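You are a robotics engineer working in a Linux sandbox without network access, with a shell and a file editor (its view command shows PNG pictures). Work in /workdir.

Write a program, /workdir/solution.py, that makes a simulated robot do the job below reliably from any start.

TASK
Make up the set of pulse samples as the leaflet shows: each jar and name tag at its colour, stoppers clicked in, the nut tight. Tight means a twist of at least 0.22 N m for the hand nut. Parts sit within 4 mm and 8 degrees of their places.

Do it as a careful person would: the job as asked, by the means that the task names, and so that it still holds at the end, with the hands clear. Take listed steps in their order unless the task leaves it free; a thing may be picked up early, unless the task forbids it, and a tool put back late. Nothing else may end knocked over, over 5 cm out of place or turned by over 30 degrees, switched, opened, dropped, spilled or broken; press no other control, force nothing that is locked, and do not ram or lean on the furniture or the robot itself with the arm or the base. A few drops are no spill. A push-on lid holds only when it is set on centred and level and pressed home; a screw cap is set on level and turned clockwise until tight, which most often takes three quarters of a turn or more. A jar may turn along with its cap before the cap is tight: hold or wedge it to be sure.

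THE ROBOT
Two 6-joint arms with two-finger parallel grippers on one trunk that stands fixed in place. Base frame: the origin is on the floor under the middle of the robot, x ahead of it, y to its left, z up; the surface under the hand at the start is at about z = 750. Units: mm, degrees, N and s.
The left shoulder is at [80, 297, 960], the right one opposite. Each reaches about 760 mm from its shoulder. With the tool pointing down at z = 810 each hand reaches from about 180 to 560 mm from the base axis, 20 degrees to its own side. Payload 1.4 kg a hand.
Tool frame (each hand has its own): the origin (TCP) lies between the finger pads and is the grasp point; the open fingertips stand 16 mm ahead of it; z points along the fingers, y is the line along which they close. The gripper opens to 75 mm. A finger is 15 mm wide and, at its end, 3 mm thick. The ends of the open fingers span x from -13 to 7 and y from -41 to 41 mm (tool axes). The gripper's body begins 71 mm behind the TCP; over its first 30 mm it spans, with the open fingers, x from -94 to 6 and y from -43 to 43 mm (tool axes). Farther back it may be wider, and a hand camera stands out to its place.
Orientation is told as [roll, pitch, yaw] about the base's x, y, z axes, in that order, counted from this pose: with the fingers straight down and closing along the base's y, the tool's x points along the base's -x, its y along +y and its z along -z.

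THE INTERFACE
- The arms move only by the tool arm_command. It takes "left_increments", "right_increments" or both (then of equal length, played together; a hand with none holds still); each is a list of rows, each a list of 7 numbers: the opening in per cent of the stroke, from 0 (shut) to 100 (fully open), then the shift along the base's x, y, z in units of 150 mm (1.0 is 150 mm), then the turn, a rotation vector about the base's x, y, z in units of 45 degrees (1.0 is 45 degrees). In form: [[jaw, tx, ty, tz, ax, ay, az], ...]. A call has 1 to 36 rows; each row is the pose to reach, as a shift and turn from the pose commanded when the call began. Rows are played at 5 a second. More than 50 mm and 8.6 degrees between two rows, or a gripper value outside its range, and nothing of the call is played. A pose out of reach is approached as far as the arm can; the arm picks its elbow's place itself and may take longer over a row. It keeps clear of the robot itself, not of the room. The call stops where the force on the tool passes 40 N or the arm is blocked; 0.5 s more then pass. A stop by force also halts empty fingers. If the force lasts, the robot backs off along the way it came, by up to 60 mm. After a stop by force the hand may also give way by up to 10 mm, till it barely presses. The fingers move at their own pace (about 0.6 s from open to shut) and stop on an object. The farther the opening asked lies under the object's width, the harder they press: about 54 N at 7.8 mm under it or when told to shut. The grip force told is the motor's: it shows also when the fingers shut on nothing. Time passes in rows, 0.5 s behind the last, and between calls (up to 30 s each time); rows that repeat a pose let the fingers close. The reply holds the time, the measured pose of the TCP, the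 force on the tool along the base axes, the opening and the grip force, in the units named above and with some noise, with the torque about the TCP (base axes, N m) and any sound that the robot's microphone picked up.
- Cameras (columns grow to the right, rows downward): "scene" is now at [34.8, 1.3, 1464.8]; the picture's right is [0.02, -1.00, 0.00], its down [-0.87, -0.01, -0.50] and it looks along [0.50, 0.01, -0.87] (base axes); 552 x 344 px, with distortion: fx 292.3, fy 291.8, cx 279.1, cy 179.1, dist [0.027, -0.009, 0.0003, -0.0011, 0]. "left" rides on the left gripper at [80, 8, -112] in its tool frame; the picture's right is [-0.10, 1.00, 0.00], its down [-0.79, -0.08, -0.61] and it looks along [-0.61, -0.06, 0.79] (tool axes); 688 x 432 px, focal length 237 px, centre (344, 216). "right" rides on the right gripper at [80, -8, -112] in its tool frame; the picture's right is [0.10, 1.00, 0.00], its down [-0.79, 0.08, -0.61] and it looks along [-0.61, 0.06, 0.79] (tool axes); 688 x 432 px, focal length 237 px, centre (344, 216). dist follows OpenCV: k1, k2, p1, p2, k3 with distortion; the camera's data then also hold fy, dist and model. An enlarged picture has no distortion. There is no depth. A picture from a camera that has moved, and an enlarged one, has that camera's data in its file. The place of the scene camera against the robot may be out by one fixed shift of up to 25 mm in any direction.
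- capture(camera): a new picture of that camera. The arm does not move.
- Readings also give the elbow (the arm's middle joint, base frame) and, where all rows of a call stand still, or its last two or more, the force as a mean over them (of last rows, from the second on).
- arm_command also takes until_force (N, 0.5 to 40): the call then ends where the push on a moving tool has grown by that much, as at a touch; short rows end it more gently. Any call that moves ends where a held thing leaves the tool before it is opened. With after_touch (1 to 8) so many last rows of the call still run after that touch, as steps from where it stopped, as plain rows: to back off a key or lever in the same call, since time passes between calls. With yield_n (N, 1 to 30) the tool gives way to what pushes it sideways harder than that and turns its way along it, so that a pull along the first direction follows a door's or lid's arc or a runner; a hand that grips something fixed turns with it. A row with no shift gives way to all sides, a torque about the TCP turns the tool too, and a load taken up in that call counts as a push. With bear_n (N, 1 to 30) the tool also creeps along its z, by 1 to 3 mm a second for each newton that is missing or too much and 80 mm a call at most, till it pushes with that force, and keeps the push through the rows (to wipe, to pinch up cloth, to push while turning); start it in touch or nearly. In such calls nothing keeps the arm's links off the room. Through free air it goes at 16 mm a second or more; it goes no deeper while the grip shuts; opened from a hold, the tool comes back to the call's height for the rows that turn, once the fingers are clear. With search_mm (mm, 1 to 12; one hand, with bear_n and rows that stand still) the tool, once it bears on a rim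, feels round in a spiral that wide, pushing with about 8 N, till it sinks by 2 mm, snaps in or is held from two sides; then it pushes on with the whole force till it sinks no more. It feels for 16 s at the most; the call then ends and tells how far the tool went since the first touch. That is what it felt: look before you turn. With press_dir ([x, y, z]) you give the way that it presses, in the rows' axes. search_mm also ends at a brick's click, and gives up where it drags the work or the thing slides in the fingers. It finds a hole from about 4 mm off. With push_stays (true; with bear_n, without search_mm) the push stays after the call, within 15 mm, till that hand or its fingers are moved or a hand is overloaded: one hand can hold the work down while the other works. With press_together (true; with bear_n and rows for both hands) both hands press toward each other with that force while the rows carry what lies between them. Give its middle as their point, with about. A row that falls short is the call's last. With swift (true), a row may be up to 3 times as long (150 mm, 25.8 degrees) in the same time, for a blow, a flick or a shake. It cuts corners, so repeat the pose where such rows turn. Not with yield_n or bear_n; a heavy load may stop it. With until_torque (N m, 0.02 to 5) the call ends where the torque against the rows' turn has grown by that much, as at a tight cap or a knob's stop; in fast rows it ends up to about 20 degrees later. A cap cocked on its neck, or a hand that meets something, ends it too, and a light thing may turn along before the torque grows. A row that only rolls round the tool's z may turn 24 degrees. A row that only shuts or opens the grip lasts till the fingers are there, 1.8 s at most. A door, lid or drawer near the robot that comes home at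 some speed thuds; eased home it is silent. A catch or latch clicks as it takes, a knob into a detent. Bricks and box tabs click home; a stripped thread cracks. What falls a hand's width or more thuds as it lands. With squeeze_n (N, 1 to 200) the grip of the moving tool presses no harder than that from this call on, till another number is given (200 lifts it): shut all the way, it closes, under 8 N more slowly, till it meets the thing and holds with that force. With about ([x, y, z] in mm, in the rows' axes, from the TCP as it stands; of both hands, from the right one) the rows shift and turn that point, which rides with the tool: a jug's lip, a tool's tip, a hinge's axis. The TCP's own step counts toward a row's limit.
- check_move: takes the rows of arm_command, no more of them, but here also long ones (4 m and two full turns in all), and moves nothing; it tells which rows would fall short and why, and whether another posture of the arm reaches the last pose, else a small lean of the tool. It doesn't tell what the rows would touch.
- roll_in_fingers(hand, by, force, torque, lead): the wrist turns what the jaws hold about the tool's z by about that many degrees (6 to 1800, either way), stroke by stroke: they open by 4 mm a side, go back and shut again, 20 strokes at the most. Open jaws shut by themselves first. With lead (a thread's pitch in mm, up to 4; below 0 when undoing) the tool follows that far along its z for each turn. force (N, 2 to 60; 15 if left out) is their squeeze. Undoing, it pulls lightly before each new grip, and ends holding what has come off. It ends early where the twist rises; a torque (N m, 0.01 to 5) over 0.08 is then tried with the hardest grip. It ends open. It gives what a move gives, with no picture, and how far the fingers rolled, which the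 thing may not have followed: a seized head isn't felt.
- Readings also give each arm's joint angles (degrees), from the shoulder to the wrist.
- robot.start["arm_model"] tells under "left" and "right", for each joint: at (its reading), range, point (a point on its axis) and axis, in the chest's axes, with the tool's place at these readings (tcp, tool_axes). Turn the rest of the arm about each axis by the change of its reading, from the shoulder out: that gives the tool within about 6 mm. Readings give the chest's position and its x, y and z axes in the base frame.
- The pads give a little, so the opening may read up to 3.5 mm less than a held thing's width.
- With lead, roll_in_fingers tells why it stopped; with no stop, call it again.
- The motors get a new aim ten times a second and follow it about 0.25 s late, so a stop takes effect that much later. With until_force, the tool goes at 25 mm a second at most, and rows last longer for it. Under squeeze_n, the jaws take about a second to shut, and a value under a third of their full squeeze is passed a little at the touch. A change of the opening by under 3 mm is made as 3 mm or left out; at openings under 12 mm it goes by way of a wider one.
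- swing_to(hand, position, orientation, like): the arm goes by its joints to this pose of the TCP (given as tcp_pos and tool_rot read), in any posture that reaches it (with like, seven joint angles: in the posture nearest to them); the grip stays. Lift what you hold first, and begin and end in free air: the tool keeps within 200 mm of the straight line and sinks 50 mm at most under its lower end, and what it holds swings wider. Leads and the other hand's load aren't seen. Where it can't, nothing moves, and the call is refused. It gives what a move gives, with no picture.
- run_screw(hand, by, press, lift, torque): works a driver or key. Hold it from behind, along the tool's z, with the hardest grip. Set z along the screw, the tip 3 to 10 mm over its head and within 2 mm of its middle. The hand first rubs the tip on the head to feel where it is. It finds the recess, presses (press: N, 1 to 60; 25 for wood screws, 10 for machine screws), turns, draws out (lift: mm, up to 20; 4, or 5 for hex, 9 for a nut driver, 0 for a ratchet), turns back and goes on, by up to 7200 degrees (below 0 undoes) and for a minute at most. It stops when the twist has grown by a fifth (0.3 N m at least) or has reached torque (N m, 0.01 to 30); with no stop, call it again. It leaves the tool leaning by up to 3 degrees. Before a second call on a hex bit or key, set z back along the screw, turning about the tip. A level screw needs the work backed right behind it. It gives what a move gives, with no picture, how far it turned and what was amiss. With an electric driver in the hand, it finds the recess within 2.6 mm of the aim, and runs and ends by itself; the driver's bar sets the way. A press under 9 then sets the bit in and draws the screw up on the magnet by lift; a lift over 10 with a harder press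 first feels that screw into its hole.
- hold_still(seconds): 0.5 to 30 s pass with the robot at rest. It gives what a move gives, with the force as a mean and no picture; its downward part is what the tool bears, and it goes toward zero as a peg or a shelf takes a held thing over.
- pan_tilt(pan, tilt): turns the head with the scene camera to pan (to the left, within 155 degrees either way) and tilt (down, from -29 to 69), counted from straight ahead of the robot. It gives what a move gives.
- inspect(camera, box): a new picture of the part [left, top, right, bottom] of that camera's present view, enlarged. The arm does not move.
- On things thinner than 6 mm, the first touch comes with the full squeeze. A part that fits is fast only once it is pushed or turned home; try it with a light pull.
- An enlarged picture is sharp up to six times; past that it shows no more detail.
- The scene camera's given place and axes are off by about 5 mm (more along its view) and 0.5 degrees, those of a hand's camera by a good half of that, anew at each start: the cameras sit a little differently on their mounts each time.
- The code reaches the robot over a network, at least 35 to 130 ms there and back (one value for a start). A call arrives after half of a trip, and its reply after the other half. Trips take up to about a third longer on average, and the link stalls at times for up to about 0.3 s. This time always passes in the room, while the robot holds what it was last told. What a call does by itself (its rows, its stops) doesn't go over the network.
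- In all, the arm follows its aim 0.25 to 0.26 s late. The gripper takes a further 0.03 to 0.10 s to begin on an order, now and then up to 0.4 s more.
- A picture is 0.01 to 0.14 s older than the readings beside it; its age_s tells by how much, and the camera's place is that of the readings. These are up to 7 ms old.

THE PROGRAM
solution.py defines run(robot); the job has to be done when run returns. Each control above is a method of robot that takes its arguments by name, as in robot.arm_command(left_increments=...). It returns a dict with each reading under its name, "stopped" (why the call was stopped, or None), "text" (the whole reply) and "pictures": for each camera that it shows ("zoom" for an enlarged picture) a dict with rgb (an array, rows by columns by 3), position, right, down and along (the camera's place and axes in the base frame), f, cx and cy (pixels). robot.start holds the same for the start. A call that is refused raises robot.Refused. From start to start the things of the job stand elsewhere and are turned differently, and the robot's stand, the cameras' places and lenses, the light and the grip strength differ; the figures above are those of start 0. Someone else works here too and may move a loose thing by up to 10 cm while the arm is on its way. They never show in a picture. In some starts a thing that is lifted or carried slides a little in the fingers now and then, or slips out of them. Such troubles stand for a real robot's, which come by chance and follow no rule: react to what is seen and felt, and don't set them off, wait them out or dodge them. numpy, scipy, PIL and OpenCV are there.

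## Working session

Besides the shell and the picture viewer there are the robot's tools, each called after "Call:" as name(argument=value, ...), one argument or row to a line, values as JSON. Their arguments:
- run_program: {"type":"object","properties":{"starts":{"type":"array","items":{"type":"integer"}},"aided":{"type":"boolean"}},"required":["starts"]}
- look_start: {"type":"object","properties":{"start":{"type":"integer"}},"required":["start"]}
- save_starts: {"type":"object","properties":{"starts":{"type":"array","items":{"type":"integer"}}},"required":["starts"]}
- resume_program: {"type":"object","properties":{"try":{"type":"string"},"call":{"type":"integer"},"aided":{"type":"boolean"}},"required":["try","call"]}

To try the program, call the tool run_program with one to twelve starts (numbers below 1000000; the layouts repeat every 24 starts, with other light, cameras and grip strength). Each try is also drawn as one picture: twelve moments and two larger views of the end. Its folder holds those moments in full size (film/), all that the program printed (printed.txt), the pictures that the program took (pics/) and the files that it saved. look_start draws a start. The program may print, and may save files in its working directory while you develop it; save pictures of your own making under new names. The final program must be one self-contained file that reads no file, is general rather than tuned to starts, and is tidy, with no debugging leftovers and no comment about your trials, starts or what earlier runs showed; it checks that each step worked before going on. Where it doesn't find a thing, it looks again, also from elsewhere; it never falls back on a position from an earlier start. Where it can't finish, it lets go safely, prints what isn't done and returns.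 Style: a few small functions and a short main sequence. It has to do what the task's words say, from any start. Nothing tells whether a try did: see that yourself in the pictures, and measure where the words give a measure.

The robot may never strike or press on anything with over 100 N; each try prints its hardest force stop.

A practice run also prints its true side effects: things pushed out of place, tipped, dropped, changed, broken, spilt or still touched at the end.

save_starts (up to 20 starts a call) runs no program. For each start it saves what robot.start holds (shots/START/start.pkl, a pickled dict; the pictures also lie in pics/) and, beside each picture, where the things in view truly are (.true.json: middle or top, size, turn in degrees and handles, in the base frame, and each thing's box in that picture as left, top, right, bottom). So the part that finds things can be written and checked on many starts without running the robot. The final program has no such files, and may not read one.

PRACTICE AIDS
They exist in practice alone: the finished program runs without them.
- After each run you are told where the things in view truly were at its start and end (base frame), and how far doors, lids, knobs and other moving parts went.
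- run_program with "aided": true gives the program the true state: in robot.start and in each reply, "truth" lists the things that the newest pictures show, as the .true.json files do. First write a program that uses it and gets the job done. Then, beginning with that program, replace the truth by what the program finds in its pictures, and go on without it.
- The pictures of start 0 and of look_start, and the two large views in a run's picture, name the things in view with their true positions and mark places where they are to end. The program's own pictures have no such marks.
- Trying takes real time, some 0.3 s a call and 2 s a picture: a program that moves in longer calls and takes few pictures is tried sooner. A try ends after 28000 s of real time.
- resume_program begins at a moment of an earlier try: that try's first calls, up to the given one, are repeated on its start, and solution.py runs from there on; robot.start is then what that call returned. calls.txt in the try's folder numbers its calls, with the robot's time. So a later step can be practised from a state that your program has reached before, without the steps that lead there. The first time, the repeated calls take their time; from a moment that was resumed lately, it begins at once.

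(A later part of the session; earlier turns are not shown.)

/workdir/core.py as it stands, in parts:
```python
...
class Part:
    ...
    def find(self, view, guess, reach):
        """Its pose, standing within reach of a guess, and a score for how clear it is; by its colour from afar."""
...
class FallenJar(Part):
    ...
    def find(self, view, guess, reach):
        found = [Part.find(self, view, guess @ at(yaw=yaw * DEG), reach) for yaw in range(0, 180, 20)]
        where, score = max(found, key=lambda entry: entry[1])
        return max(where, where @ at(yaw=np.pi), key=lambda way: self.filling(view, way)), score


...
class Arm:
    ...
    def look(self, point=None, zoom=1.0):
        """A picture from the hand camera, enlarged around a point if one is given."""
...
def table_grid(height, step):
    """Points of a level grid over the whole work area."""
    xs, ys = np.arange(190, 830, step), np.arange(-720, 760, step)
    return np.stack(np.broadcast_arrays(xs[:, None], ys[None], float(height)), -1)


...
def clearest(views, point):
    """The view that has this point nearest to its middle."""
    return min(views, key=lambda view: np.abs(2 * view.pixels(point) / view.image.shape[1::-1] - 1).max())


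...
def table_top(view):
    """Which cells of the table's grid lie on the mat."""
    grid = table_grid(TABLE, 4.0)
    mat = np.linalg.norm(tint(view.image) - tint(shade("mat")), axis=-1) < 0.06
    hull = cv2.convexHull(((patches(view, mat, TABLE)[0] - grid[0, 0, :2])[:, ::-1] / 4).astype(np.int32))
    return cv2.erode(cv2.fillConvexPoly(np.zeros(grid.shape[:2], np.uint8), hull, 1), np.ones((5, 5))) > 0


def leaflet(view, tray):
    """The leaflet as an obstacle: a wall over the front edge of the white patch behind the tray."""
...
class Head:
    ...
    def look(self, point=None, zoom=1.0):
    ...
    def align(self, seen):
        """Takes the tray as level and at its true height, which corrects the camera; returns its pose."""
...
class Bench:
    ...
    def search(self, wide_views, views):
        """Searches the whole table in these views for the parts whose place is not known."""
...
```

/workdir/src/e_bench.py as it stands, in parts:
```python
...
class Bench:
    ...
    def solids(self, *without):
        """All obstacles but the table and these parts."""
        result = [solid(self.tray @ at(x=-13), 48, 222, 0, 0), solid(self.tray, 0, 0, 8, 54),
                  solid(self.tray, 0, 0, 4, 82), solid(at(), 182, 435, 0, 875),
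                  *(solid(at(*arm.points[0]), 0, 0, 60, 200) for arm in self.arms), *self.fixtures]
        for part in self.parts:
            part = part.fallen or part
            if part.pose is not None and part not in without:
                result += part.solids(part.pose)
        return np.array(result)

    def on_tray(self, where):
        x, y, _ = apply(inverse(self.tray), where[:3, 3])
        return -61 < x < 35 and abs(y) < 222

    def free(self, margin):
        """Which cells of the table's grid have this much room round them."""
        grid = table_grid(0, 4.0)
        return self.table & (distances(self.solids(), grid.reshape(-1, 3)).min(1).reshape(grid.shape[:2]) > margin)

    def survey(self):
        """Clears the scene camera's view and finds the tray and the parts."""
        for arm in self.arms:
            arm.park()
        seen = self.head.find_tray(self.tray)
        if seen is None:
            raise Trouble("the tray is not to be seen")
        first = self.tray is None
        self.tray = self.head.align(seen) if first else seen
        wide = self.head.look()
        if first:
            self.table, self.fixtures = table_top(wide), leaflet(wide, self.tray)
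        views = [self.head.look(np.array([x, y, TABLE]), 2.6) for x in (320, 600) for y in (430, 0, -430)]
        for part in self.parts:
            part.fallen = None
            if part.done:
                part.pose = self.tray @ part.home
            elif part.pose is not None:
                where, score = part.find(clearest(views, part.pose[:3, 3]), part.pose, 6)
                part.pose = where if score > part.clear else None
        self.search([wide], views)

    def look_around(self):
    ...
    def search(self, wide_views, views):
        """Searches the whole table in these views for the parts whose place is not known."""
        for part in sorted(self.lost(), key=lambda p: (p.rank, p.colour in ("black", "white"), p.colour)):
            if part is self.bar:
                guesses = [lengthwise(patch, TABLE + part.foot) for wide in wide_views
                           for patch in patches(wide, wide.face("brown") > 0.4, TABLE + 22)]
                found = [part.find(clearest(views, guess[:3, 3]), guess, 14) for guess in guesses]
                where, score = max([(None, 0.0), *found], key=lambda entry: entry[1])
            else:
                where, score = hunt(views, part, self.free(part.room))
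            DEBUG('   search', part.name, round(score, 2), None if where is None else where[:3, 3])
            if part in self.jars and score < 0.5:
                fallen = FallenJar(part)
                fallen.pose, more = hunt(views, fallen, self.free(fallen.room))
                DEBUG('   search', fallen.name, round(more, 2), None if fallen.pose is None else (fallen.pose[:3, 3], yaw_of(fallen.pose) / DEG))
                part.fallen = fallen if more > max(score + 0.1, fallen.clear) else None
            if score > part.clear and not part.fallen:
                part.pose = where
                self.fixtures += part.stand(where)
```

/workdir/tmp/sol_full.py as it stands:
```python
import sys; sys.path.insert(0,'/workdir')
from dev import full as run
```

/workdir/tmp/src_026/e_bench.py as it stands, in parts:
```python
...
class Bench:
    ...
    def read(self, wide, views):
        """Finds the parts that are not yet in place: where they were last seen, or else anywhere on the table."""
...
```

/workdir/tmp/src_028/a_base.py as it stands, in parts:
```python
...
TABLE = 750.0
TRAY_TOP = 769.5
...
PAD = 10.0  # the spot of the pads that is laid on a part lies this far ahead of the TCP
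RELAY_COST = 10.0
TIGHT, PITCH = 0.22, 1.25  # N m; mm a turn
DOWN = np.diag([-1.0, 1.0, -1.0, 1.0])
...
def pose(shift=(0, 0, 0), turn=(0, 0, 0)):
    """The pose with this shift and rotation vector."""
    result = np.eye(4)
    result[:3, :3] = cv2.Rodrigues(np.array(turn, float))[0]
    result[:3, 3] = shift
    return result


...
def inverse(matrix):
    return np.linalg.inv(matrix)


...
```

```bash
cd /workdir && sed -n '22,200p' runs/029_start26/log.txt | cut -c1-170 | grep -v "trim\|rocked" | head -90; echo ======; sed -n '22,400p' runs/029_start39/log.txt | cut -c1-170 | grep -v "trim"
```

```text
CHECKPOINT 62 t=None
   [65] see white jar: 0.90 d[-1.9   0.01  2.41] r[ 0.16  0.01 -0.  ]
   [68] see white jar: 0.86 d[-0.01  1.   -0.78] r[0.13 0.01 0.  ]
   at grip [-1.01 -1.72  0.35]
topple the left arm cannot reach [313. 396. 910.]
   [87] see black jar: 0.95 d[-0.31  1.54  1.3 ] r[0.13 0.1  0.  ]
   [90] see black jar: 0.95 d[ 0.03 -1.38  0.1 ] r[ 0.03 -0.   -0.  ]
   at grip [1.1  1.01 2.8 ]
   search black jar 0.36 [542.92 369.23 749.99]
   search fallen black jar 0.68 (array([546.16, 371.27, 772.53]), np.float64(129.22402922629163))
   [111] see green jar: 0.09 d[ 2.44  0.38 -0.73] r[-0.01  0.02 -0.  ]
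topple the green jar is not where it was
   search green jar 0.63 [313.2  312.1  750.01]
   search black jar 0.36 [542.95 369.26 749.99]
   search fallen black jar 0.68 (array([546.15, 371.28, 772.54]), np.float64(129.2032117238645))
LAID 122
green jar left tilt 15 [313.2  312.1  750.01] -> [456.5   88.99 757.53]
   [125] see green jar: 0.92 d[-1.6   0.52  2.11] r[ 0.1   0.11 -0.  ]
   [127] see green jar: 0.94 d[-0.2   0.28 -0.68] r[0.01 0.1  0.  ]
   at grip [-0.72 -0.83 -0.13]
   [131] held green jar: 0.30 d[ 0.44  0.87 -0.32] r[0.75 0.03 0.  ]
   [131] held green jar: 0.81 d[ 1.17  0.32 -3.3 ] r[ 0.18  0.27 -0.  ]
   tray [ 0.5  -0.61  0.69 -0.07  0.13 -0.03] 168
   hover error [-1.75 -0.32  0.97] [-0.19  0.48 -0.34]
   sunk [-0.1   0.47 -1.54] [-0.5  -0.15]
   lowered [0.75 0.07 0.02]
   [139] see green jar: 0.88 d[-0.26  1.2   1.03] r[-0.11  0.02 -0.  ]
   rests [ 1.57 -0.02  1.66]
CHECKPOINT 139 t=None
white jar left tilt 20 [312.11 391.32 751.6 ] -> [456.92 -77.01 757.52]
   [141] see white jar: 0.29 d[-3.92 -0.29  1.12] r[-0.    0.05  0.  ]
FAILED the white jar is not where it was
SETBACK the white jar is not where it was
   search black jar 0.36 [542.9  369.23 749.99]
   search fallen black jar 0.68 (array([546.14, 371.26, 772.54]), np.float64(129.24076501180403))
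white jar left tilt 20 [312.07 391.28 751.6 ] -> [456.87 -76.96 757.53]
   [157] see white jar: 0.29 d[-1.13 -6.02 -0.8 ] r[0.05 0.04 0.  ]
FAILED the white jar is not where it was
SETBACK the white jar is not where it was
   search black jar 0.36 [542.97 369.28 749.99]
   search fallen black jar 0.69 (array([546.11, 371.29, 772.53]), np.float64(129.32434205166834))
white jar left tilt 20 [312.29 391.55 751.59] -> [456.97 -76.96 757.53]
   [173] see white jar: 0.29 d[-8.98 -6.35 -1.36] r[-0.04  0.01  0.  ]
FAILED the white jar is not where it was
SETBACK the white jar is not where it was
   search black jar 0.36 [542.93 369.25 749.99]
   search fallen black jar 0.68 (array([546.14, 371.26, 772.53]), np.float64(129.18441743561036))
white jar left tilt 20 [312.25 391.45 751.58] -> [456.87 -76.96 757.53]
   [189] see white jar: 0.33 d[-11.79   0.43   1.38] r[ 0.01 -0.01 -0.  ]
FAILED the white jar is not where it was
SETBACK the white jar is not where it was
   search black jar 0.36 [542.96 369.27 749.99]
   search fallen black jar 0.68 (array([546.14, 371.27, 772.53]), np.float64(129.33192101779548))
white jar left tilt 20 [312.14 391.36 751.58] -> [456.86 -76.96 757.53]
   [205] see white jar: 0.36 d[-13.77  -9.78   0.39] r[ 0.02 -0.01 -0.  ]
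FAILED the white jar is not where it was
SETBACK the white jar is not where it was
   search black jar 0.36 [542.93 369.31 749.99]
   search fallen black jar 0.68 (array([546.14, 371.29, 772.53]), np.float64(129.23907812586992))
white jar left tilt 20 [312.15 391.39 751.57] -> [456.96 -76.95 757.54]
   [221] see white jar: 0.25 d[-10.99  11.92  -2.77] r[-0.03  0.01 -0.  ]
FAILED the white jar is not where it was
SETBACK the white jar is not where it was
======
   [63] see white jar: 0.89 d[-2.33 -1.01  4.57] r[0.17 0.12 0.  ]
   [66] see white jar: 0.81 d[ 0.46  2.63 -0.3 ] r[ 0.07 -0.11  0.  ]
   at grip [ 1.41 -0.51  1.81]
topple the left arm cannot reach [263. 546. 807.]
   search white jar 0.34 [514.59 721.98 750.01]
   search fallen white jar 0.72 (array([265.52, 720.05, 772.51]), np.float64(-178.0474233437856))
   [83] see black jar: 0.60 d[1.86 2.3  1.02] r[ 0.04 -0.   -0.  ]
      descend 16.9
      descend 16.1
      descend 15.2
   [90] see black jar: 0.69 d[ 1.05 -1.71 -0.55] r[ 0.19  0.02 -0.  ]
   at grip [ 3.61  1.13 62.39]
      descend 15.5
      descend 14.4
      descend 11.9
   [99] see black jar: 0.41 d[-6.89 -0.58 -1.61] r[ 0.  0. -0.]
   at grip [ 6.83  3.79 58.67]
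   [105] see black jar: 0.24 d[ 2.03  1.66 -0.18] r[-0.02 -0.    0.  ]
   at grip [-13.21  -8.08   7.28]
topple the fingers do not get down round the black jar
   search black jar 0.37 [379.21 475.72 749.99]
   search fallen black jar 0.78 (array([404.32, 505.43, 772.56]), np.float64(-50.764066491727206))
   search white jar 0.34 [514.42 721.75 750.01]
   search fallen white jar 0.74 (array([265.57, 720.38, 772.51]), np.float64(-179.1566199939219))
   [120] see green jar: 0.46 d[4.47 1.76 0.82] r[0.01 0.05 0.  ]
topple the green jar is not where it was
   search black jar 0.35 [378.91 475.39 749.99]
   search fallen black jar 0.78 (array([404.43, 505.32, 772.55]), np.float64(-51.26003929403144))
   search white jar 0.34 [514.55 721.88 750.  ]
   search fallen white jar 0.7 (array([265.61, 720.06, 772.51]), np.float64(-179.55472920950143))
LAID 131
green jar left tilt 20 [607.14 424.9  750.18] -> [461.72 193.27 757.44]
   [134] see green jar: 0.61 d[ 3.79  2.35 -0.17] r[ 0.05  0.06 -0.  ]
   [138] see green jar: 0.32 d[-2.78 -2.12 -1.03] r[-0.    0.01 -0.  ]
   at grip [-9.02 -1.92 35.93]
   [144] see green jar: 0.27 d[-2.97 -2.1  -1.05] r[-0.03  0.   -0.  ]
   at grip [-18.56  -5.29   5.68]
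   [151] see green jar: 0.24 d[-5.5   0.2   1.95] r[-0.04 -0.01  0.  ]
   at grip [-17.48  -3.7    5.39]
FAILED the fingers do not get down round the green jar
   [153] arm_command stopped=stopped in row 10 (left hand): the force on the tool passed its limit at 40 N (the readings are from after the stop); the commanded pose is n
SETBACK a move of the left arm fell short: stopped in row 10 (left hand): the force on the tool passed its limit at 40 N (the readings are from after the stop); the comma
   search green jar 0.22 [545.22 410.18 750.  ]
   search fallen green jar 0.77 (array([519.85, 400.41, 772.52]), np.float64(-79.55879492989168))
   search black jar 0.36 [378.99 475.27 749.99]
   search fallen black jar 0.77 (array([404.52, 505.21, 772.55]), np.float64(-51.49749330696788))
   search white jar 0.58 [578.26 417.48 750.  ]
white jar left tilt 15 [578.26 417.48 750.  ] -> [461.46  27.27 757.44]
   [170] see white jar: 0.97 d[2.07 2.63 0.88] r[0.14 0.15 0.  ]
   [174] see white jar: 0.89 d[-0.01 -1.15  0.31] r[ 0.02 -0.01  0.  ]
   at grip [-2.57 -0.57 -4.31]
   [178] held white jar: 0.86 d[ 0.14  0.16 -0.23] r[ 0.03  0.07 -0.  ]
   tray [ 1.25  0.09 -1.67 -0.16  0.23 -0.03] 214
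   hover error [ 2.98 -0.6   3.44] [-0.7  -0.36 -0.14]
   sunk [-1.57  1.35 -8.69] [-1.29  0.74]
   lowered [-1.48  1.54 -0.2 ]
   [187] see white jar: 0.88 d[-2.16  0.27  2.32] r[-0.04  0.06 -0.  ]
   rests [-0.48  1.5   0.97]
CHECKPOINT 187 t=None
fallen black jar left tilt 0 [404.52 505.21 772.55] -> [338.  348.  772.5]
   [189] see fallen black jar: 0.98 d[-1.27  0.22  2.24] r[0.   0.   0.56]
   [193] see fallen black jar: 0.98 d[ 0.29 -0.41  0.65] r[-0.05 -0.   -0.09]
   at grip [ 0.07  0.06 -1.97]
   [197] held fallen black jar: 0.92 d[-0.01 -0.16 -0.18] r[-0.23 -0.    0.03]
   hover error [ 3.8  -0.92  2.31] [ 0.32 -0.84 -0.27]
   lowered [0.69 0.72 0.87]
   [201] see fallen black jar: 0.98 d[-1.73  1.1   2.55] r[-0.11  0.01  0.22]
   rests [1.1  1.73 2.55]
fallen black jar left tilt 30 [339.1  349.73 775.05] -> [442.  464.  787.4]
   [203] see fallen black jar: 1.00 d[ 0.09  0.91 -1.11] r[-0.08  0.    0.01]
   [207] see fallen black jar: 1.00 d[-0.82  0.05  0.4 ] r[-0.09  0.    0.13]
   at grip [-0.32 -0.91 -2.11]
   [212] held fallen black jar: 0.91 d[ 0.03 -0.44 -0.88] r[ 0.12 -0.   -0.25]
   hover error [1.83 2.17 3.68] [ 0.03 -0.85  0.45]
   lowered [ 3.61  1.78 -0.19]
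   [216] see black jar: 0.93 d[ 3.61 -0.2   0.55] r[0.31 0.35 0.  ]
   rests [  3.39   1.24 -36.85]
black jar left tilt 15 [445.39 465.24 750.55] -> [461.93 325.27 757.44]
   [218] see black jar: 0.94 d[3.05 0.24 1.79] r[-0.08 -0.18 -0.  ]
   [221] see black jar: 0.94 d[-0.14  0.59 -1.1 ] r[ 0.01 -0.04 -0.  ]
   at grip [-0.08  0.02  1.08]
   [225] held black jar: 0.85 d[0.64 0.23 0.66] r[ 0.1  -0.08 -0.  ]
   tray [-0.37  0.94  0.2   0.13  0.22  0.02] 204
   hover error [0.75 0.45 3.98] [ 0.24 -0.23 -0.08]
   sunk [-1.67 -0.24 -3.77] [-0.2   0.16]
   lowered [-0.8   0.71 -0.16]
   [233] see black jar: 0.85 d[-0.89  0.23  2.07] r[ 0.   -0.12  0.  ]
   rests [-1.37  1.13  2.69]
CHECKPOINT 233 t=None
fallen green jar left tilt 0 [519.85 400.41 772.52] -> [338.  348.  772.5]
   [235] see fallen green jar: 0.98 d[-2.39  2.29  1.04] r[-0.06 -0.01  0.72]
   [238] see fallen green jar: 0.98 d[ 1.46 -0.5  -0.51] r[-0.1  -0.01 -0.36]
   at grip [-1.08  1.17  2.95]
   [243] held fallen green jar: 0.91 d[-0.03 -0.06  0.39] r[-0.17 -0.    0.32]
   hover error [ 0.97 -1.12  0.38] [ 0.23 -0.22 -1.07]
   lowered [1.38 0.77 0.39]
   [247] see fallen green jar: 0.99 d[-1.41 -1.15  2.84] r[-0.04  0.    0.47]
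   rests [1.41 1.15 2.84]
fallen green jar left tilt 30 [339.41 349.15 775.34] -> [454.  428.  787.4]
   [249] see fallen green jar: 1.00 d[ 0.28  1.39 -0.16] r[-0.07  0.   -0.06]
   [251] see fallen green jar: 1.00 d[ 0.15 -0.4  -0.57] r[-0.09  0.   -0.01]
   at grip [-1.18 -1.45  0.67]
   [256] held fallen green jar: 0.95 d[-0.01 -1.05 -0.41] r[ 0.09 -0.   -0.68]
   hover error [1.89 0.99 2.82] [-0.67 -0.69  0.17]
   lowered [ 2.23  0.52 -0.46]
   [260] see green jar: 0.82 d[1.24 0.12 0.46] r[0.23 0.18 0.  ]
   rests [  1.14   0.5  -36.94]
green jar left tilt 15 [455.14 428.5  750.46] -> [461.72 193.27 757.44]
   [262] see green jar: 0.93 d[2.88 0.93 1.4 ] r[-0.03 -0.05  0.  ]
   [264] see green jar: 0.93 d[-0.32  0.24 -0.9 ] r[-0.01  0.03 -0.  ]
   at grip [0.99 0.85 4.14]
   [268] held green jar: 0.90 d[ 0.81 -0.24  0.97] r[-0.31 -0.05 -0.  ]
   tray [-0.51  0.01 -0.52  0.    0.08 -0.06] 252
   hover error [-2.3  -0.93 -3.37] [0.34 0.59 0.01]
   sunk [-0.8   0.27 -3.79] [-0.94  0.25]
   lowered [-0.11  0.09 -0.02]
   [277] see green jar: 0.93 d[1.16 0.96 2.21] r[ 0.03 -0.07  0.  ]
   rests [-0.33  1.51  1.69]
CHECKPOINT 277 t=None
```

View /workdir/runs/029_start39/fits0.png

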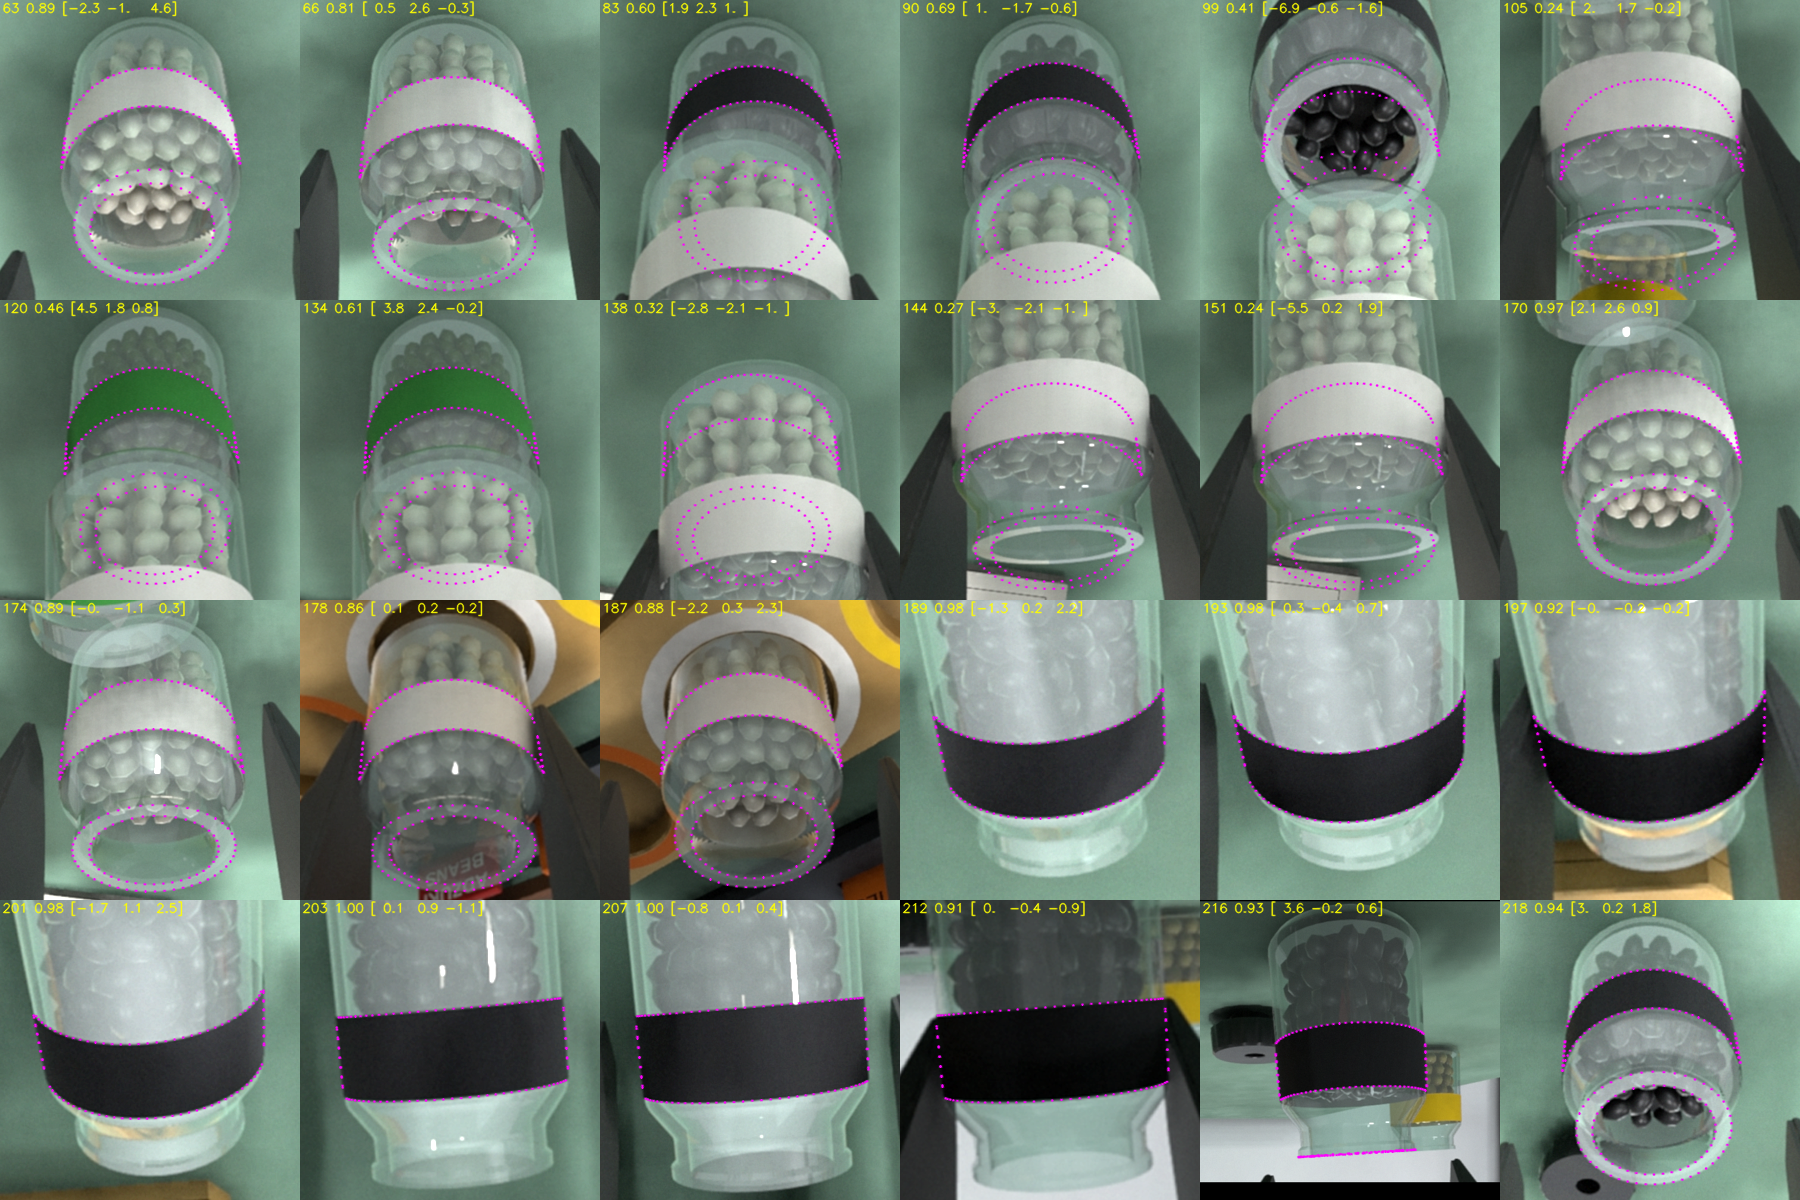

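```bash
cd /workdir && python3 - <<'EOF'
import glob,re
for f in sorted(glob.glob('runs/02[5-8]_start*/log.txt')):
    k=0; out=[]; lines=open(f).read().splitlines(); first=True
    for i,l in enumerate(lines):
        if ' tilt ' in l: k+=1; name=l.split(' tilt')[0]; first=True
        m=re.search(r'held (.*): ([\d.]+) d\[(.*?)\] r\[(.*?)\]',l)
        if m and not (i+1<len(lines) and 'held' in lines[i+1]):
            d=[float(x) for x in m[3].split()]; r=[float(x) for x in m[4].split()]
            if sum(x*x for x in d)**.5>2.8 or max(map(abs,r))>3: out.append(f'#{k} {m[1]} {m[2]} d{d} r{r}')
        if 'SETBACK' in l: out.append(f'#{k} '+l[:90])
    print(f,k); [print('    ',o) for o in out[:8]]
EOF
```

```text
runs/025_start2/log.txt 2
runs/026_start2/log.txt 12
runs/027_start96/log.txt 26
     #6 SETBACK the yellow jar is not where it was
     #21 white name tag 0.84 d[2.97, -0.51, -4.22] r[-0.71, 6.69, -0.09]
     #24 SETBACK the fingers do not get down round the hand nut
     #25 hand nut 0.61 d[-9.8, -0.3, 2.23] r[1.29, 13.16, 0.0]
runs/027_start97/log.txt 0
     #0 SETBACK a move of the right arm fell short: out of reach
     #0 SETBACK a move of the right arm fell short: out of reach
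     #0 SETBACK a move of the right arm fell short: out of reach
     #0 SETBACK a move of the right arm fell short: out of reach
     #0 SETBACK a move of the right arm fell short: out of reach
     #0 SETBACK a move of the right arm fell short: out of reach
runs/027_start98/log.txt 26
     #6 SETBACK the orange jar is not where it was
     #20 SETBACK the tray is not where it was
     #23 white name tag 0.79 d[6.34, 0.12, -3.25] r[0.44, -0.57, 0.19]
runs/027_start99/log.txt 22
runs/028_start102/log.txt 24
     #1 red jar 0.96 d[-1.39, 0.21, -3.7] r[0.23, -0.12, 0.0]
     #3 orange jar 0.93 d[0.94, 0.27, -3.59] r[0.2, 0.44, -0.0]
     #13 stopper of the red jar 0.72 d[0.8, 0.33, 3.21] r[0.91, -0.34, 0.0]
     #14 stopper of the black jar 0.80 d[1.51, 0.07, 4.85] r[-0.12, -1.22, 0.0]
runs/028_start103/log.txt 23
     #21 orange name tag 1.00 d[4.48, -0.49, -3.79] r[-0.55, -0.31, -0.4]
runs/028_start108/log.txt 13
     #8 SETBACK the stopper of the orange jar is not where it was
     #9 SETBACK the stopper of the orange jar is not where it was
     #10 SETBACK the stopper of the orange jar is not where it was
     #11 SETBACK the stopper of the orange jar is not where it was
     #12 SETBACK the stopper of the orange jar is not where it was
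     #13 SETBACK the stopper of the orange jar is not where it was
runs/028_start113/log.txt 23
     #17 green name tag 0.94 d[2.98, 0.21, -1.59] r[0.1, 0.29, -0.05]
runs/028_start115/log.txt 23
     #18 yellow name tag 0.99 d[2.68, -0.19, -1.03] r[-0.18, 0.83, -0.42]
runs/028_start118/log.txt 27
     #23 SETBACK a move of the left arm fell short: stopped in row 7 (left hand): the force on the 
     #24 SETBACK the hand nut is not where it was
     #25 SETBACK a move of the left arm fell short: stopped in row 7 (left hand): the force on the 
     #27 SETBACK the nut does not get tight
     #27 SETBACK the nut does not get tight
     #27 SETBACK the nut does not get tight
runs/028_start121/log.txt 26
     #7 SETBACK the stopper of the orange jar is not where it was
     #22 white name tag 0.85 d[3.49, -0.19, -1.36] r[-0.37, 1.23, -3.71]
     #24 keeper bar 0.86 d[-2.17, -1.0, 7.82] r[-3.29, 0.58, -0.97]
     #24 keeper bar 0.91 d[-2.23, 0.07, 7.98] r[-3.05, -0.12, -0.83]
runs/028_start123/log.txt 6
     #2 SETBACK a move of the left arm fell short: stopped in row 5 (left hand): the held thing le
     #4 SETBACK a move of the left arm fell short: stopped in row 6 (left hand): the held thing le
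     #6 SETBACK not found or not in reach: green jar, orange jar
     #6 SETBACK not found or not in reach: green jar, orange jar
     #6 SETBACK not found or not in reach: green jar, orange jar
     #6 SETBACK not found or not in reach: green jar, orange jar
     #6 SETBACK not found or not in reach: green jar, orange jar
     #6 SETBACK not found or not in reach: green jar, orange jar
```

```bash
cd /workdir && python3 - <<'EOF'
import re
def sub(f,a,b):
    t=open(f).read(); assert t.count(a)==1,(f,a,t.count(a)); open(f,'w').write(t.replace(a,b))
sub('src/e_bench.py','''        """Which cells of the table's grid have this much room round them."""
        grid = table_grid(0, 4.0)
''','''        """Which cells of the table's grid have this much room round them, just over the tags' holders."""
        grid = table_grid(TRAY_TOP - 1, 4.0)
''')
sub('src/e_bench.py','''        first = self.tray is None
        self.tray = self.head.align(seen) if first else seen
        wide = self.head.look()
        if first:
            self.table, self.fixtures = table_top(wide), leaflet(wide, self.tray)
        views = [self.head.look(np.array([x, y, TABLE]), 2.6) for x in (320, 600) for y in (430, 0, -430)]
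        for part in self.parts:
            part.fallen = None
            if part.done:
                part.pose = self.tray @ part.home
            elif part.pose is not None:
                where, score = part.find(clearest(views, part.pose[:3, 3]), part.pose, 6)
                part.pose = where if score > part.clear else None
        self.search([wide], views)
''','''        for part in self.parts:
            if part.pose is not None and self.on_tray(part.pose):
                part.pose = seen @ (part.home if part.done else inverse(self.tray) @ part.pose)
        self.tray = self.head.align(seen) if self.tray is None else seen
        wide = self.head.look()
        if self.table is None:
            self.table, self.fixtures = table_top(wide), leaflet(wide, self.tray)
        views = [self.head.look(np.array([x, y, TABLE]), 2.6) for x in (320, 600) for y in (430, 0, -430)]
        for part in self.parts:
            part.fallen = None
            if part.pose is not None and not part.done:
                where, score = part.find(clearest(views, part.pose[:3, 3]), part.pose, 6)
                part.pose = where if score > part.clear and (score > SURE or self.on_tray(where)) else None
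        self.search([wide], views)
''')
sub('src/e_bench.py','score < 0.5:','score < SURE:')
sub('src/a_base.py','RELAY_COST = 10.0\n','RELAY_COST = 10.0  # what setting a part down on its way costs in a plan\nSURE = 0.5  # a part found with a lower score is looked for again, a jar also on its side\n')
EOF
grep -n "part.done = \"snap\"" -B8 -A12 src/g_carry.py | head -60
```

```text
190-        part.pose = put(bench, arm, goal)
191-    except (Trouble, bench.robot.Refused) as trouble:
192-        DEBUG("FAILED", trouble)
193-        arm.failures.append((goal if arm.part else start) @ grip)
194-        if arm.part and arm.width > part.width - 6 and "snap" not in arm.heard:
195-            put(bench, arm, part.pose)
196-        raise
197-    finally:
198:        part.done = "snap" in arm.heard
199-        let_go(arm, part)
200-    if isinstance(part, FallenJar) and goal[2, 2] < 0.5:
201-        part, upright = part.jar, part.pose @ part.lie
202-        part.fallen, part.pose = None, at(*upright[:3, 3], arm.heading(upright[:3, 3]))
203-    if not part.done:
204-        part.pose = seen = sight(bench, arm, part, part.pose, 4 if bench.on_tray(goal) else 10)
205-        DEBUG("   rests", gap(bench.tray @ part.home if bench.on_tray(goal) else goal, seen)[:3])
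206-        part.done = np.linalg.norm(gap(bench.tray @ part.home, seen)[:3]) < 7
207-
208-
```

```bash
cd /workdir && python3 - <<'EOF'
def sub(f,a,b):
    t=open(f).read(); assert t.count(a)==1,(f,a,t.count(a)); open(f,'w').write(t.replace(a,b))
sub('src/e_bench.py','            if part.pose is not None and self.on_tray(part.pose):\n','            if part.done or part.pose is not None and self.on_tray(part.pose):\n')
EOF
./build.sh; cp tmp/sol_full.py solution.py; python3 -c "import core"; mkdir -p tmp/src_030; cp src/* tmp/src_030/
```

```text
(no output)
```

Call:
run_program(
  starts=[108,118,123],
)

```text
start 108: the program ran to its end; ended at 1251 s after 574 calls; force stops 0; side effects: none; picture: runs/030_start108/film.png
truly, at the start (base frame, mm): black sample jar middle [575.0, 236.0, 781.0], turned 173.0 degrees; black name tag middle [550.0, -16.0, 772.0], turned -88.0 degrees; red sample jar middle [411.0, 202.0, 781.0], turned 174.0 degrees; red name tag middle [549.0, -243.0, 772.0], turned -92.0 degrees; green sample jar middle [485.0, 250.0, 781.0], turned 167.0 degrees; green name tag middle [548.0, 50.0, 772.0], turned -88.0 degrees; yellow sample jar middle [443.0, 326.0, 781.0], turned -84.0 degrees; yellow name tag middle [546.0, 116.0, 772.0], turned -88.0 degrees; white sample jar middle [311.0, 187.0, 781.0], turned 116.0 degrees; white name tag middle [555.0, -111.0, 772.0], turned -92.0 degrees; orange sample jar middle [267.0, 376.0, 781.0], turned 31.0 degrees; orange name tag middle [552.0, -177.0, 772.0], turned -92.0 degrees; keeper bar middle [620.0, -74.0, 769.0], turned -89.0 degrees; small stopper middle [211.0, -382.0, 765.0], turned 69.0 degrees; small stopper middle [302.0, -479.0, 765.0], turned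 -46.0 degrees; small stopper middle [342.0, -354.0, 765.0], turned -29.0 degrees
truly, at the end (base frame, mm): black sample jar middle [459.0, 111.0, 789.0], turned 123.0 degrees; black name tag middle [414.0, 112.0, 776.0], turned -90.0 degrees; red sample jar middle [461.0, 46.0, 789.0], turned 157.0 degrees; red name tag middle [414.0, 45.0, 776.0], turned -90.0 degrees; green sample jar middle [460.0, -21.0, 789.0], turned 107.0 degrees; green name tag middle [414.0, -20.0, 776.0], turned -90.0 degrees; yellow sample jar middle [459.0, -121.0, 789.0], turned -149.0 degrees; yellow name tag middle [414.0, -120.0, 776.0], turned -90.0 degrees; white sample jar middle [459.0, -187.0, 789.0], turned 54.0 degrees; white name tag middle [414.0, -186.0, 776.0], turned -90.0 degrees; orange sample jar middle [460.0, -253.0, 789.0], turned -119.0 degrees; orange name tag middle [414.0, -253.0, 776.0], turned -90.0 degrees; keeper bar middle [676.0, -74.0, 755.0], turned -93.0 degrees; small stopper middle [460.0, -253.0, 826.0], turned 61.0 degrees; small stopper middle [459.0, -121.0, 826.0], turned 32.0 degrees; small stopper middle [459.0, -187.0, 826.0], turned -1.0 degrees
Setback: the stopper of the orange jar is not where it was
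Setback: a move of the right arm fell short: stopped in row 10 (right hand): the held thing left the tool; the commanded pose is now the measured one
Setback: the keeper bar is not where it was
Setback: the keeper bar is not where it was
Setback: the keeper bar is not where it was
Setback: the keeper bar is not where it was
Setback: the fingers have not got the keeper bar (opening 0.0 mm)
Not done: keeper bar, hand nut, tightening the nut
real 1493s calls 574

start 118: the program ran to its end; ended at 1428 s after 607 calls; force stops 0; side effects: none; picture: runs/030_start118/film.png
truly, at the start (base frame, mm): black sample jar middle [599.0, 353.0, 781.0], turned 162.0 degrees; black name tag middle [554.0, 136.0, 772.0], turned -86.0 degrees; red sample jar middle [359.0, 389.0, 781.0], turned -162.0 degrees; red name tag middle [543.0, -127.0, 772.0], turned -85.0 degrees; green sample jar middle [471.0, 348.0, 781.0], turned 172.0 degrees; green name tag middle [550.0, 202.0, 772.0], turned -86.0 degrees; yellow sample jar middle [513.0, 527.0, 781.0], turned -162.0 degrees; yellow name tag middle [546.0, 268.0, 772.0], turned -86.0 degrees; white sample jar middle [451.0, 431.0, 781.0], turned -115.0 degrees; white name tag middle [532.0, 5.0, 772.0], turned -85.0 degrees; orange sample jar middle [343.0, 506.0, 781.0], turned -154.0 degrees; orange name tag middle [538.0, -61.0, 772.0], turned -85.0 degrees; keeper bar middle [646.0, 96.0, 769.0], turned -86.0 degrees; small stopper middle [325.0, -262.0, 765.0], turned 41.0 degrees; small stopper middle [404.0, -279.0, 765.0], turned 168.0 degrees; small stopper middle [412.0, -203.0, 765.0], turned -120.0 degrees
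truly, at the end (base frame, mm): black sample jar middle [459.0, 262.0, 789.0], turned 150.0 degrees; black name tag middle [414.0, 262.0, 776.0], turned -90.0 degrees; red sample jar middle [459.0, 195.0, 789.0], turned 169.0 degrees; red name tag middle [414.0, 195.0, 776.0], turned -90.0 degrees; green sample jar middle [460.0, 129.0, 789.0], turned 81.0 degrees; green name tag middle [413.0, 130.0, 776.0], turned -90.0 degrees; yellow sample jar middle [460.0, 28.0, 789.0], turned 106.0 degrees; yellow name tag middle [414.0, 30.0, 776.0], turned -90.0 degrees; white sample jar middle [460.0, -37.0, 789.0], turned 154.0 degrees; white name tag middle [414.0, -37.0, 776.0], turned -90.0 degrees; orange sample jar middle [459.0, -103.0, 789.0], turned 121.0 degrees; orange name tag middle [414.0, -103.0, 776.0], turned -90.0 degrees; keeper bar middle [460.0, 79.0, 829.0], turned -90.0 degrees; small stopper middle [459.0, -103.0, 826.0], turned 29.0 degrees; small stopper middle [460.0, 28.0, 826.0], turned -155.0 degrees; small stopper middle [460.0, 129.0, 826.0], turned -89.0 degrees
Setback: the red jar is not where it was
real 1644s calls 607

start 123: the program ran to its end; ended at 1264 s after 541 calls; force stops 0; side effects: none; picture: runs/030_start123/film.png
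truly, at the start (base frame, mm): black name tag middle [556.0, 69.0, 772.0], turned -84.0 degrees; red sample jar middle [297.0, 254.0, 781.0], turned 33.0 degrees; red name tag middle [542.0, -185.0, 772.0], turned -91.0 degrees; green sample jar middle [480.0, 343.0, 781.0], turned -167.0 degrees; green name tag middle [550.0, 135.0, 772.0], turned -84.0 degrees; yellow sample jar middle [615.0, 443.0, 781.0], turned -89.0 degrees; yellow name tag middle [543.0, 200.0, 772.0], turned -84.0 degrees; white sample jar middle [391.0, 414.0, 781.0], turned -23.0 degrees; white name tag middle [545.0, -53.0, 772.0], turned -91.0 degrees; orange sample jar middle [302.0, 422.0, 781.0], turned 147.0 degrees; orange name tag middle [544.0, -119.0, 772.0], turned -91.0 degrees; keeper bar middle [654.0, 24.0, 769.0], turned -92.0 degrees; small stopper middle [401.0, -238.0, 765.0], turned 10.0 degrees; small stopper middle [403.0, -422.0, 765.0], turned -85.0 degrees; small stopper middle [485.0, -330.0, 765.0], turned 67.0 degrees; small stopper middle [530.0, -462.0, 765.0], turned 119.0 degrees
truly, at the end (base frame, mm): black sample jar middle [461.0, 212.0, 789.0], turned -156.0 degrees; black name tag middle [414.0, 211.0, 776.0], turned -90.0 degrees; red sample jar middle [460.0, 145.0, 789.0], turned 38.0 degrees; red name tag middle [414.0, 145.0, 776.0], turned -90.0 degrees; green sample jar middle [461.0, 80.0, 789.0], turned 114.0 degrees; green name tag middle [414.0, 80.0, 776.0], turned -90.0 degrees; yellow sample jar middle [461.0, -20.0, 789.0], turned -171.0 degrees; yellow name tag middle [414.0, -20.0, 776.0], turned -90.0 degrees; white sample jar middle [459.0, -85.0, 789.0], turned -98.0 degrees; white name tag middle [414.0, -87.0, 776.0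], turned -91.0 degrees; orange sample jar middle [460.0, -153.0, 789.0], turned 44.0 degrees; orange name tag middle [414.0, -153.0, 776.0], turned -90.0 degrees; keeper bar middle [461.0, 30.0, 829.0], turned -90.0 degrees; small stopper middle [460.0, -153.0, 826.0], turned 22.0 degrees; small stopper middle [459.0, -85.0, 826.0], turned -33.0 degrees; small stopper middle [461.0, -20.0, 826.0], turned 108.0 degrees
real 1544s calls 541
```

```bash
cd /workdir && python3 summ.py runs/030_start108 | cut -c1-200; grep -n "keeper bar" runs/030_start108/log.txt | head -3; awk '/^keeper bar/{f=1} f' runs/030_start108/log.txt | cut -c1-200 | head -70
```

```text
== runs/030_start108
orange jar       L15  259, 373>rest s.90 s.84 G-0.4 h.86 L0 s.94 =2,-1,2
orange jar       R15  332, 103      s.93 s.88 G4.8 h.93 T226 S L-1 s.94 =-0,-1,2 #95
white jar        R20  304, 185      s.90(3) s.82 G2.0 h.91 T237 S L-0 s.88 =-1,-1,2 #110
red jar          L15  403, 200      s.95 s.92 G2.8 h.92 T328 S r L1 s.94(3) =1,1,2 #130
yellow jar       L25  435, 324      s.95 s.97 G2.2 h.39 h.88 T163 S r r L1 s.84 =1,-0,1 #150
green jar        L15  477, 248      s.94 s.93 G1.1 h.83 T131 S r L1 s.86 =2,-1,2 #167
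black jar        L15  566, 234      s.92 s.94 G3.1 h.88 T195 S r L-1 s.92(4) =1,2,2 #184
stop orange jar  R0   209,-386      s.47 !!FAILED the stopper of the orange jar is not where it was !!SETBACK the stopper of the orange jar is not where it was
stop orange jar  R0   209,-386      s.62 s.04 G0.3 h.71 T207 s.67 S L2 P14 P20 #219
stop white jar   R15  339,-357      s.88 s.86 G2.5 h.76 T174 s.74 S L2 P14 P20 P26 #236
stop yellow jar  R15  299,-482      s.86 s.87 G2.0 h.77 T203 s.69 S r L1 P14 P20 #253
stop green jar   R15  513,-452      s.88 s.86 G1.6 h.72 T227 s.80 S r L2 P14 P20 #271
stop red jar     R15  510,-522      s.84 s.89 G1.4 h.73 T168 s.52 S L2 P14 P20 #292
stop black jar   R25  629,-370      s.87 s.84 G3.1 s.83 G1.6 h.79 T83 s.74 S r L2 P14 P20 #315
black tag        R25  543, -17      s.95 s.00 G-4.3 h.97 T131 S r r r h.89<3> T108 S r r r h.97<3> T116 S r r r h.96 T126 S r r r h.94 T116 S r r r h.95 T132 S r L0 s.98 =-0,-1,3 #380
red tag          R15  544,-244      s1.0 s1.0 G2.3 h.98 T162 S r L1 s1.0 =0,-1,3 #398
green tag        L20  540,  50      s.95 s.82(3) G1.7 h.94 T189 S r L1 s.94(3) =-0,1,2 #418
yellow tag       L25  538, 116      s.99 s.00 G1.0 h.97 T167 S r L2 s.95 =0,1,2 #435
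white tag        R15  548,-112      s1.0 s.99 G3.6 h.94 T170 S L1 s.98(3) =-1,-0,2 #454
orange tag       R15  546,-178      s1.0 s1.0 G-0.4 h.93 T104 S L1 s.96 =-1,-0,1 #471
keeper bar       R14  614, -74      s.91 s.87 G3.3 h.34 h.39(6)<4> !!FAILED the keeper bar is not in the hand !STOP the held thing left the  !!SETBACK a move of the right arm fell short: stopped in ro
keeper bar       R24  646, -65      s.55(12) !!FAILED the keeper bar is not where it was !!SETBACK the keeper bar is not where it was
keeper bar       R36  647, -70      s.34(13) !!FAILED the keeper bar is not where it was !!SETBACK the keeper bar is not where it was
keeper bar       R33  647, -70      s.44(14) !!FAILED the keeper bar is not where it was !!SETBACK the keeper bar is not where it was
keeper bar       R34  647, -73      s.34(18) !!FAILED the keeper bar is not where it was !!SETBACK the keeper bar is not where it was
keeper bar       R20  647, -73      s.55(16) s.40(3) G1.8 !!FAILED the fingers have not got the keeper bar (opening 0.0 mm) !!SETBACK the fingers have not got the keeper bar (opening 0.0 mm)
1:   search keeper bar 0.74 [613.19 -74.25 763.09]
424:keeper bar right tilt 14 [613.94 -74.33 762.16] -> [454.56 -71.29 823.5 ]
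425:   [473] see keeper bar: 0.91 d[1.   1.19 0.71] r[-0.02 -0.04 -0.01]
keeper bar right tilt 14 [613.94 -74.33 762.16] -> [454.56 -71.29 823.5 ]
   [473] see keeper bar: 0.91 d[1.   1.19 0.71] r[-0.02 -0.04 -0.01]
      trim 0 [2.27 0.27] 1.8 0.01
      trim 1 [-1.05  0.39] 4.3 -0.09
      descend 1.7
   [477] see keeper bar: 0.87 d[ 0.73 -0.17 -1.36] r[-0.03 -0.03  0.55]
   at grip [0.06 1.11 3.3 ]
   [481] held keeper bar: 0.34 d[ 0.75 -0.17  0.37] r[-0.12  0.01 -0.09]
   [481] held keeper bar: 0.39 d[ 2.06  5.39 -1.38] r[-2.91  4.41 -1.58]
FAILED the keeper bar is not in the hand
   [482] arm_command stopped=stopped in row 10 (right hand): the held thing left the tool; the commanded pose is now the measured one []
SETBACK a move of the right arm fell short: stopped in row 10 (right hand): the held thing left the tool; the commanded pose is now the measured one
   search keeper bar 0.51 [646.33 -65.37 763.81]
keeper bar right tilt 24 [646.33 -65.37 763.81] -> [454.35 -71.27 823.49]
   [499] see keeper bar: 0.55 d[8.26 7.68 2.67] r[ 0.03 -0.02  0.01]
FAILED the keeper bar is not where it was
SETBACK the keeper bar is not where it was
keeper bar right tilt 36 [646.54 -69.69 763.62] -> [454.35 -71.27 823.49]
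   [515] see keeper bar: 0.34 d[12.25 -3.32  1.18] r[-0.07 -0.04 -0.35]
FAILED the keeper bar is not where it was
SETBACK the keeper bar is not where it was
keeper bar right tilt 33 [646.94 -69.67 763.46] -> [454.36 -71.23 823.48]
   [531] see keeper bar: 0.44 d[13.72  2.69  1.93] r[-0.06 -0.06 -0.46]
FAILED the keeper bar is not where it was
SETBACK the keeper bar is not where it was
keeper bar right tilt 34 [647.27 -72.77 763.27] -> [454.36 -71.28 823.49]
   [547] see keeper bar: 0.34 d[ 12.71 -12.43   0.39] r[ 0.04 -0.04 -0.29]
FAILED the keeper bar is not where it was
SETBACK the keeper bar is not where it was
keeper bar right tilt 20 [647.32 -72.52 763.06] -> [454.36 -71.24 823.49]
   [563] see keeper bar: 0.55 d[12.46 -9.92 -4.12] r[ 0.06 -0.04 -0.41]
      trim 0 [ 1.68 -1.69] 0.8 -0.32
      trim 1 [ 0.15 -1.38] 2.9 -0.12
      descend 1.4
   [568] see keeper bar: 0.40 d[ 0.55 -0.15  3.12] r[-0.04 -0.    0.1 ]
   at grip [0.94 3.36 1.79]
FAILED the fingers have not got the keeper bar (opening 0.0 mm)
SETBACK the fingers have not got the keeper bar (opening 0.0 mm)
```

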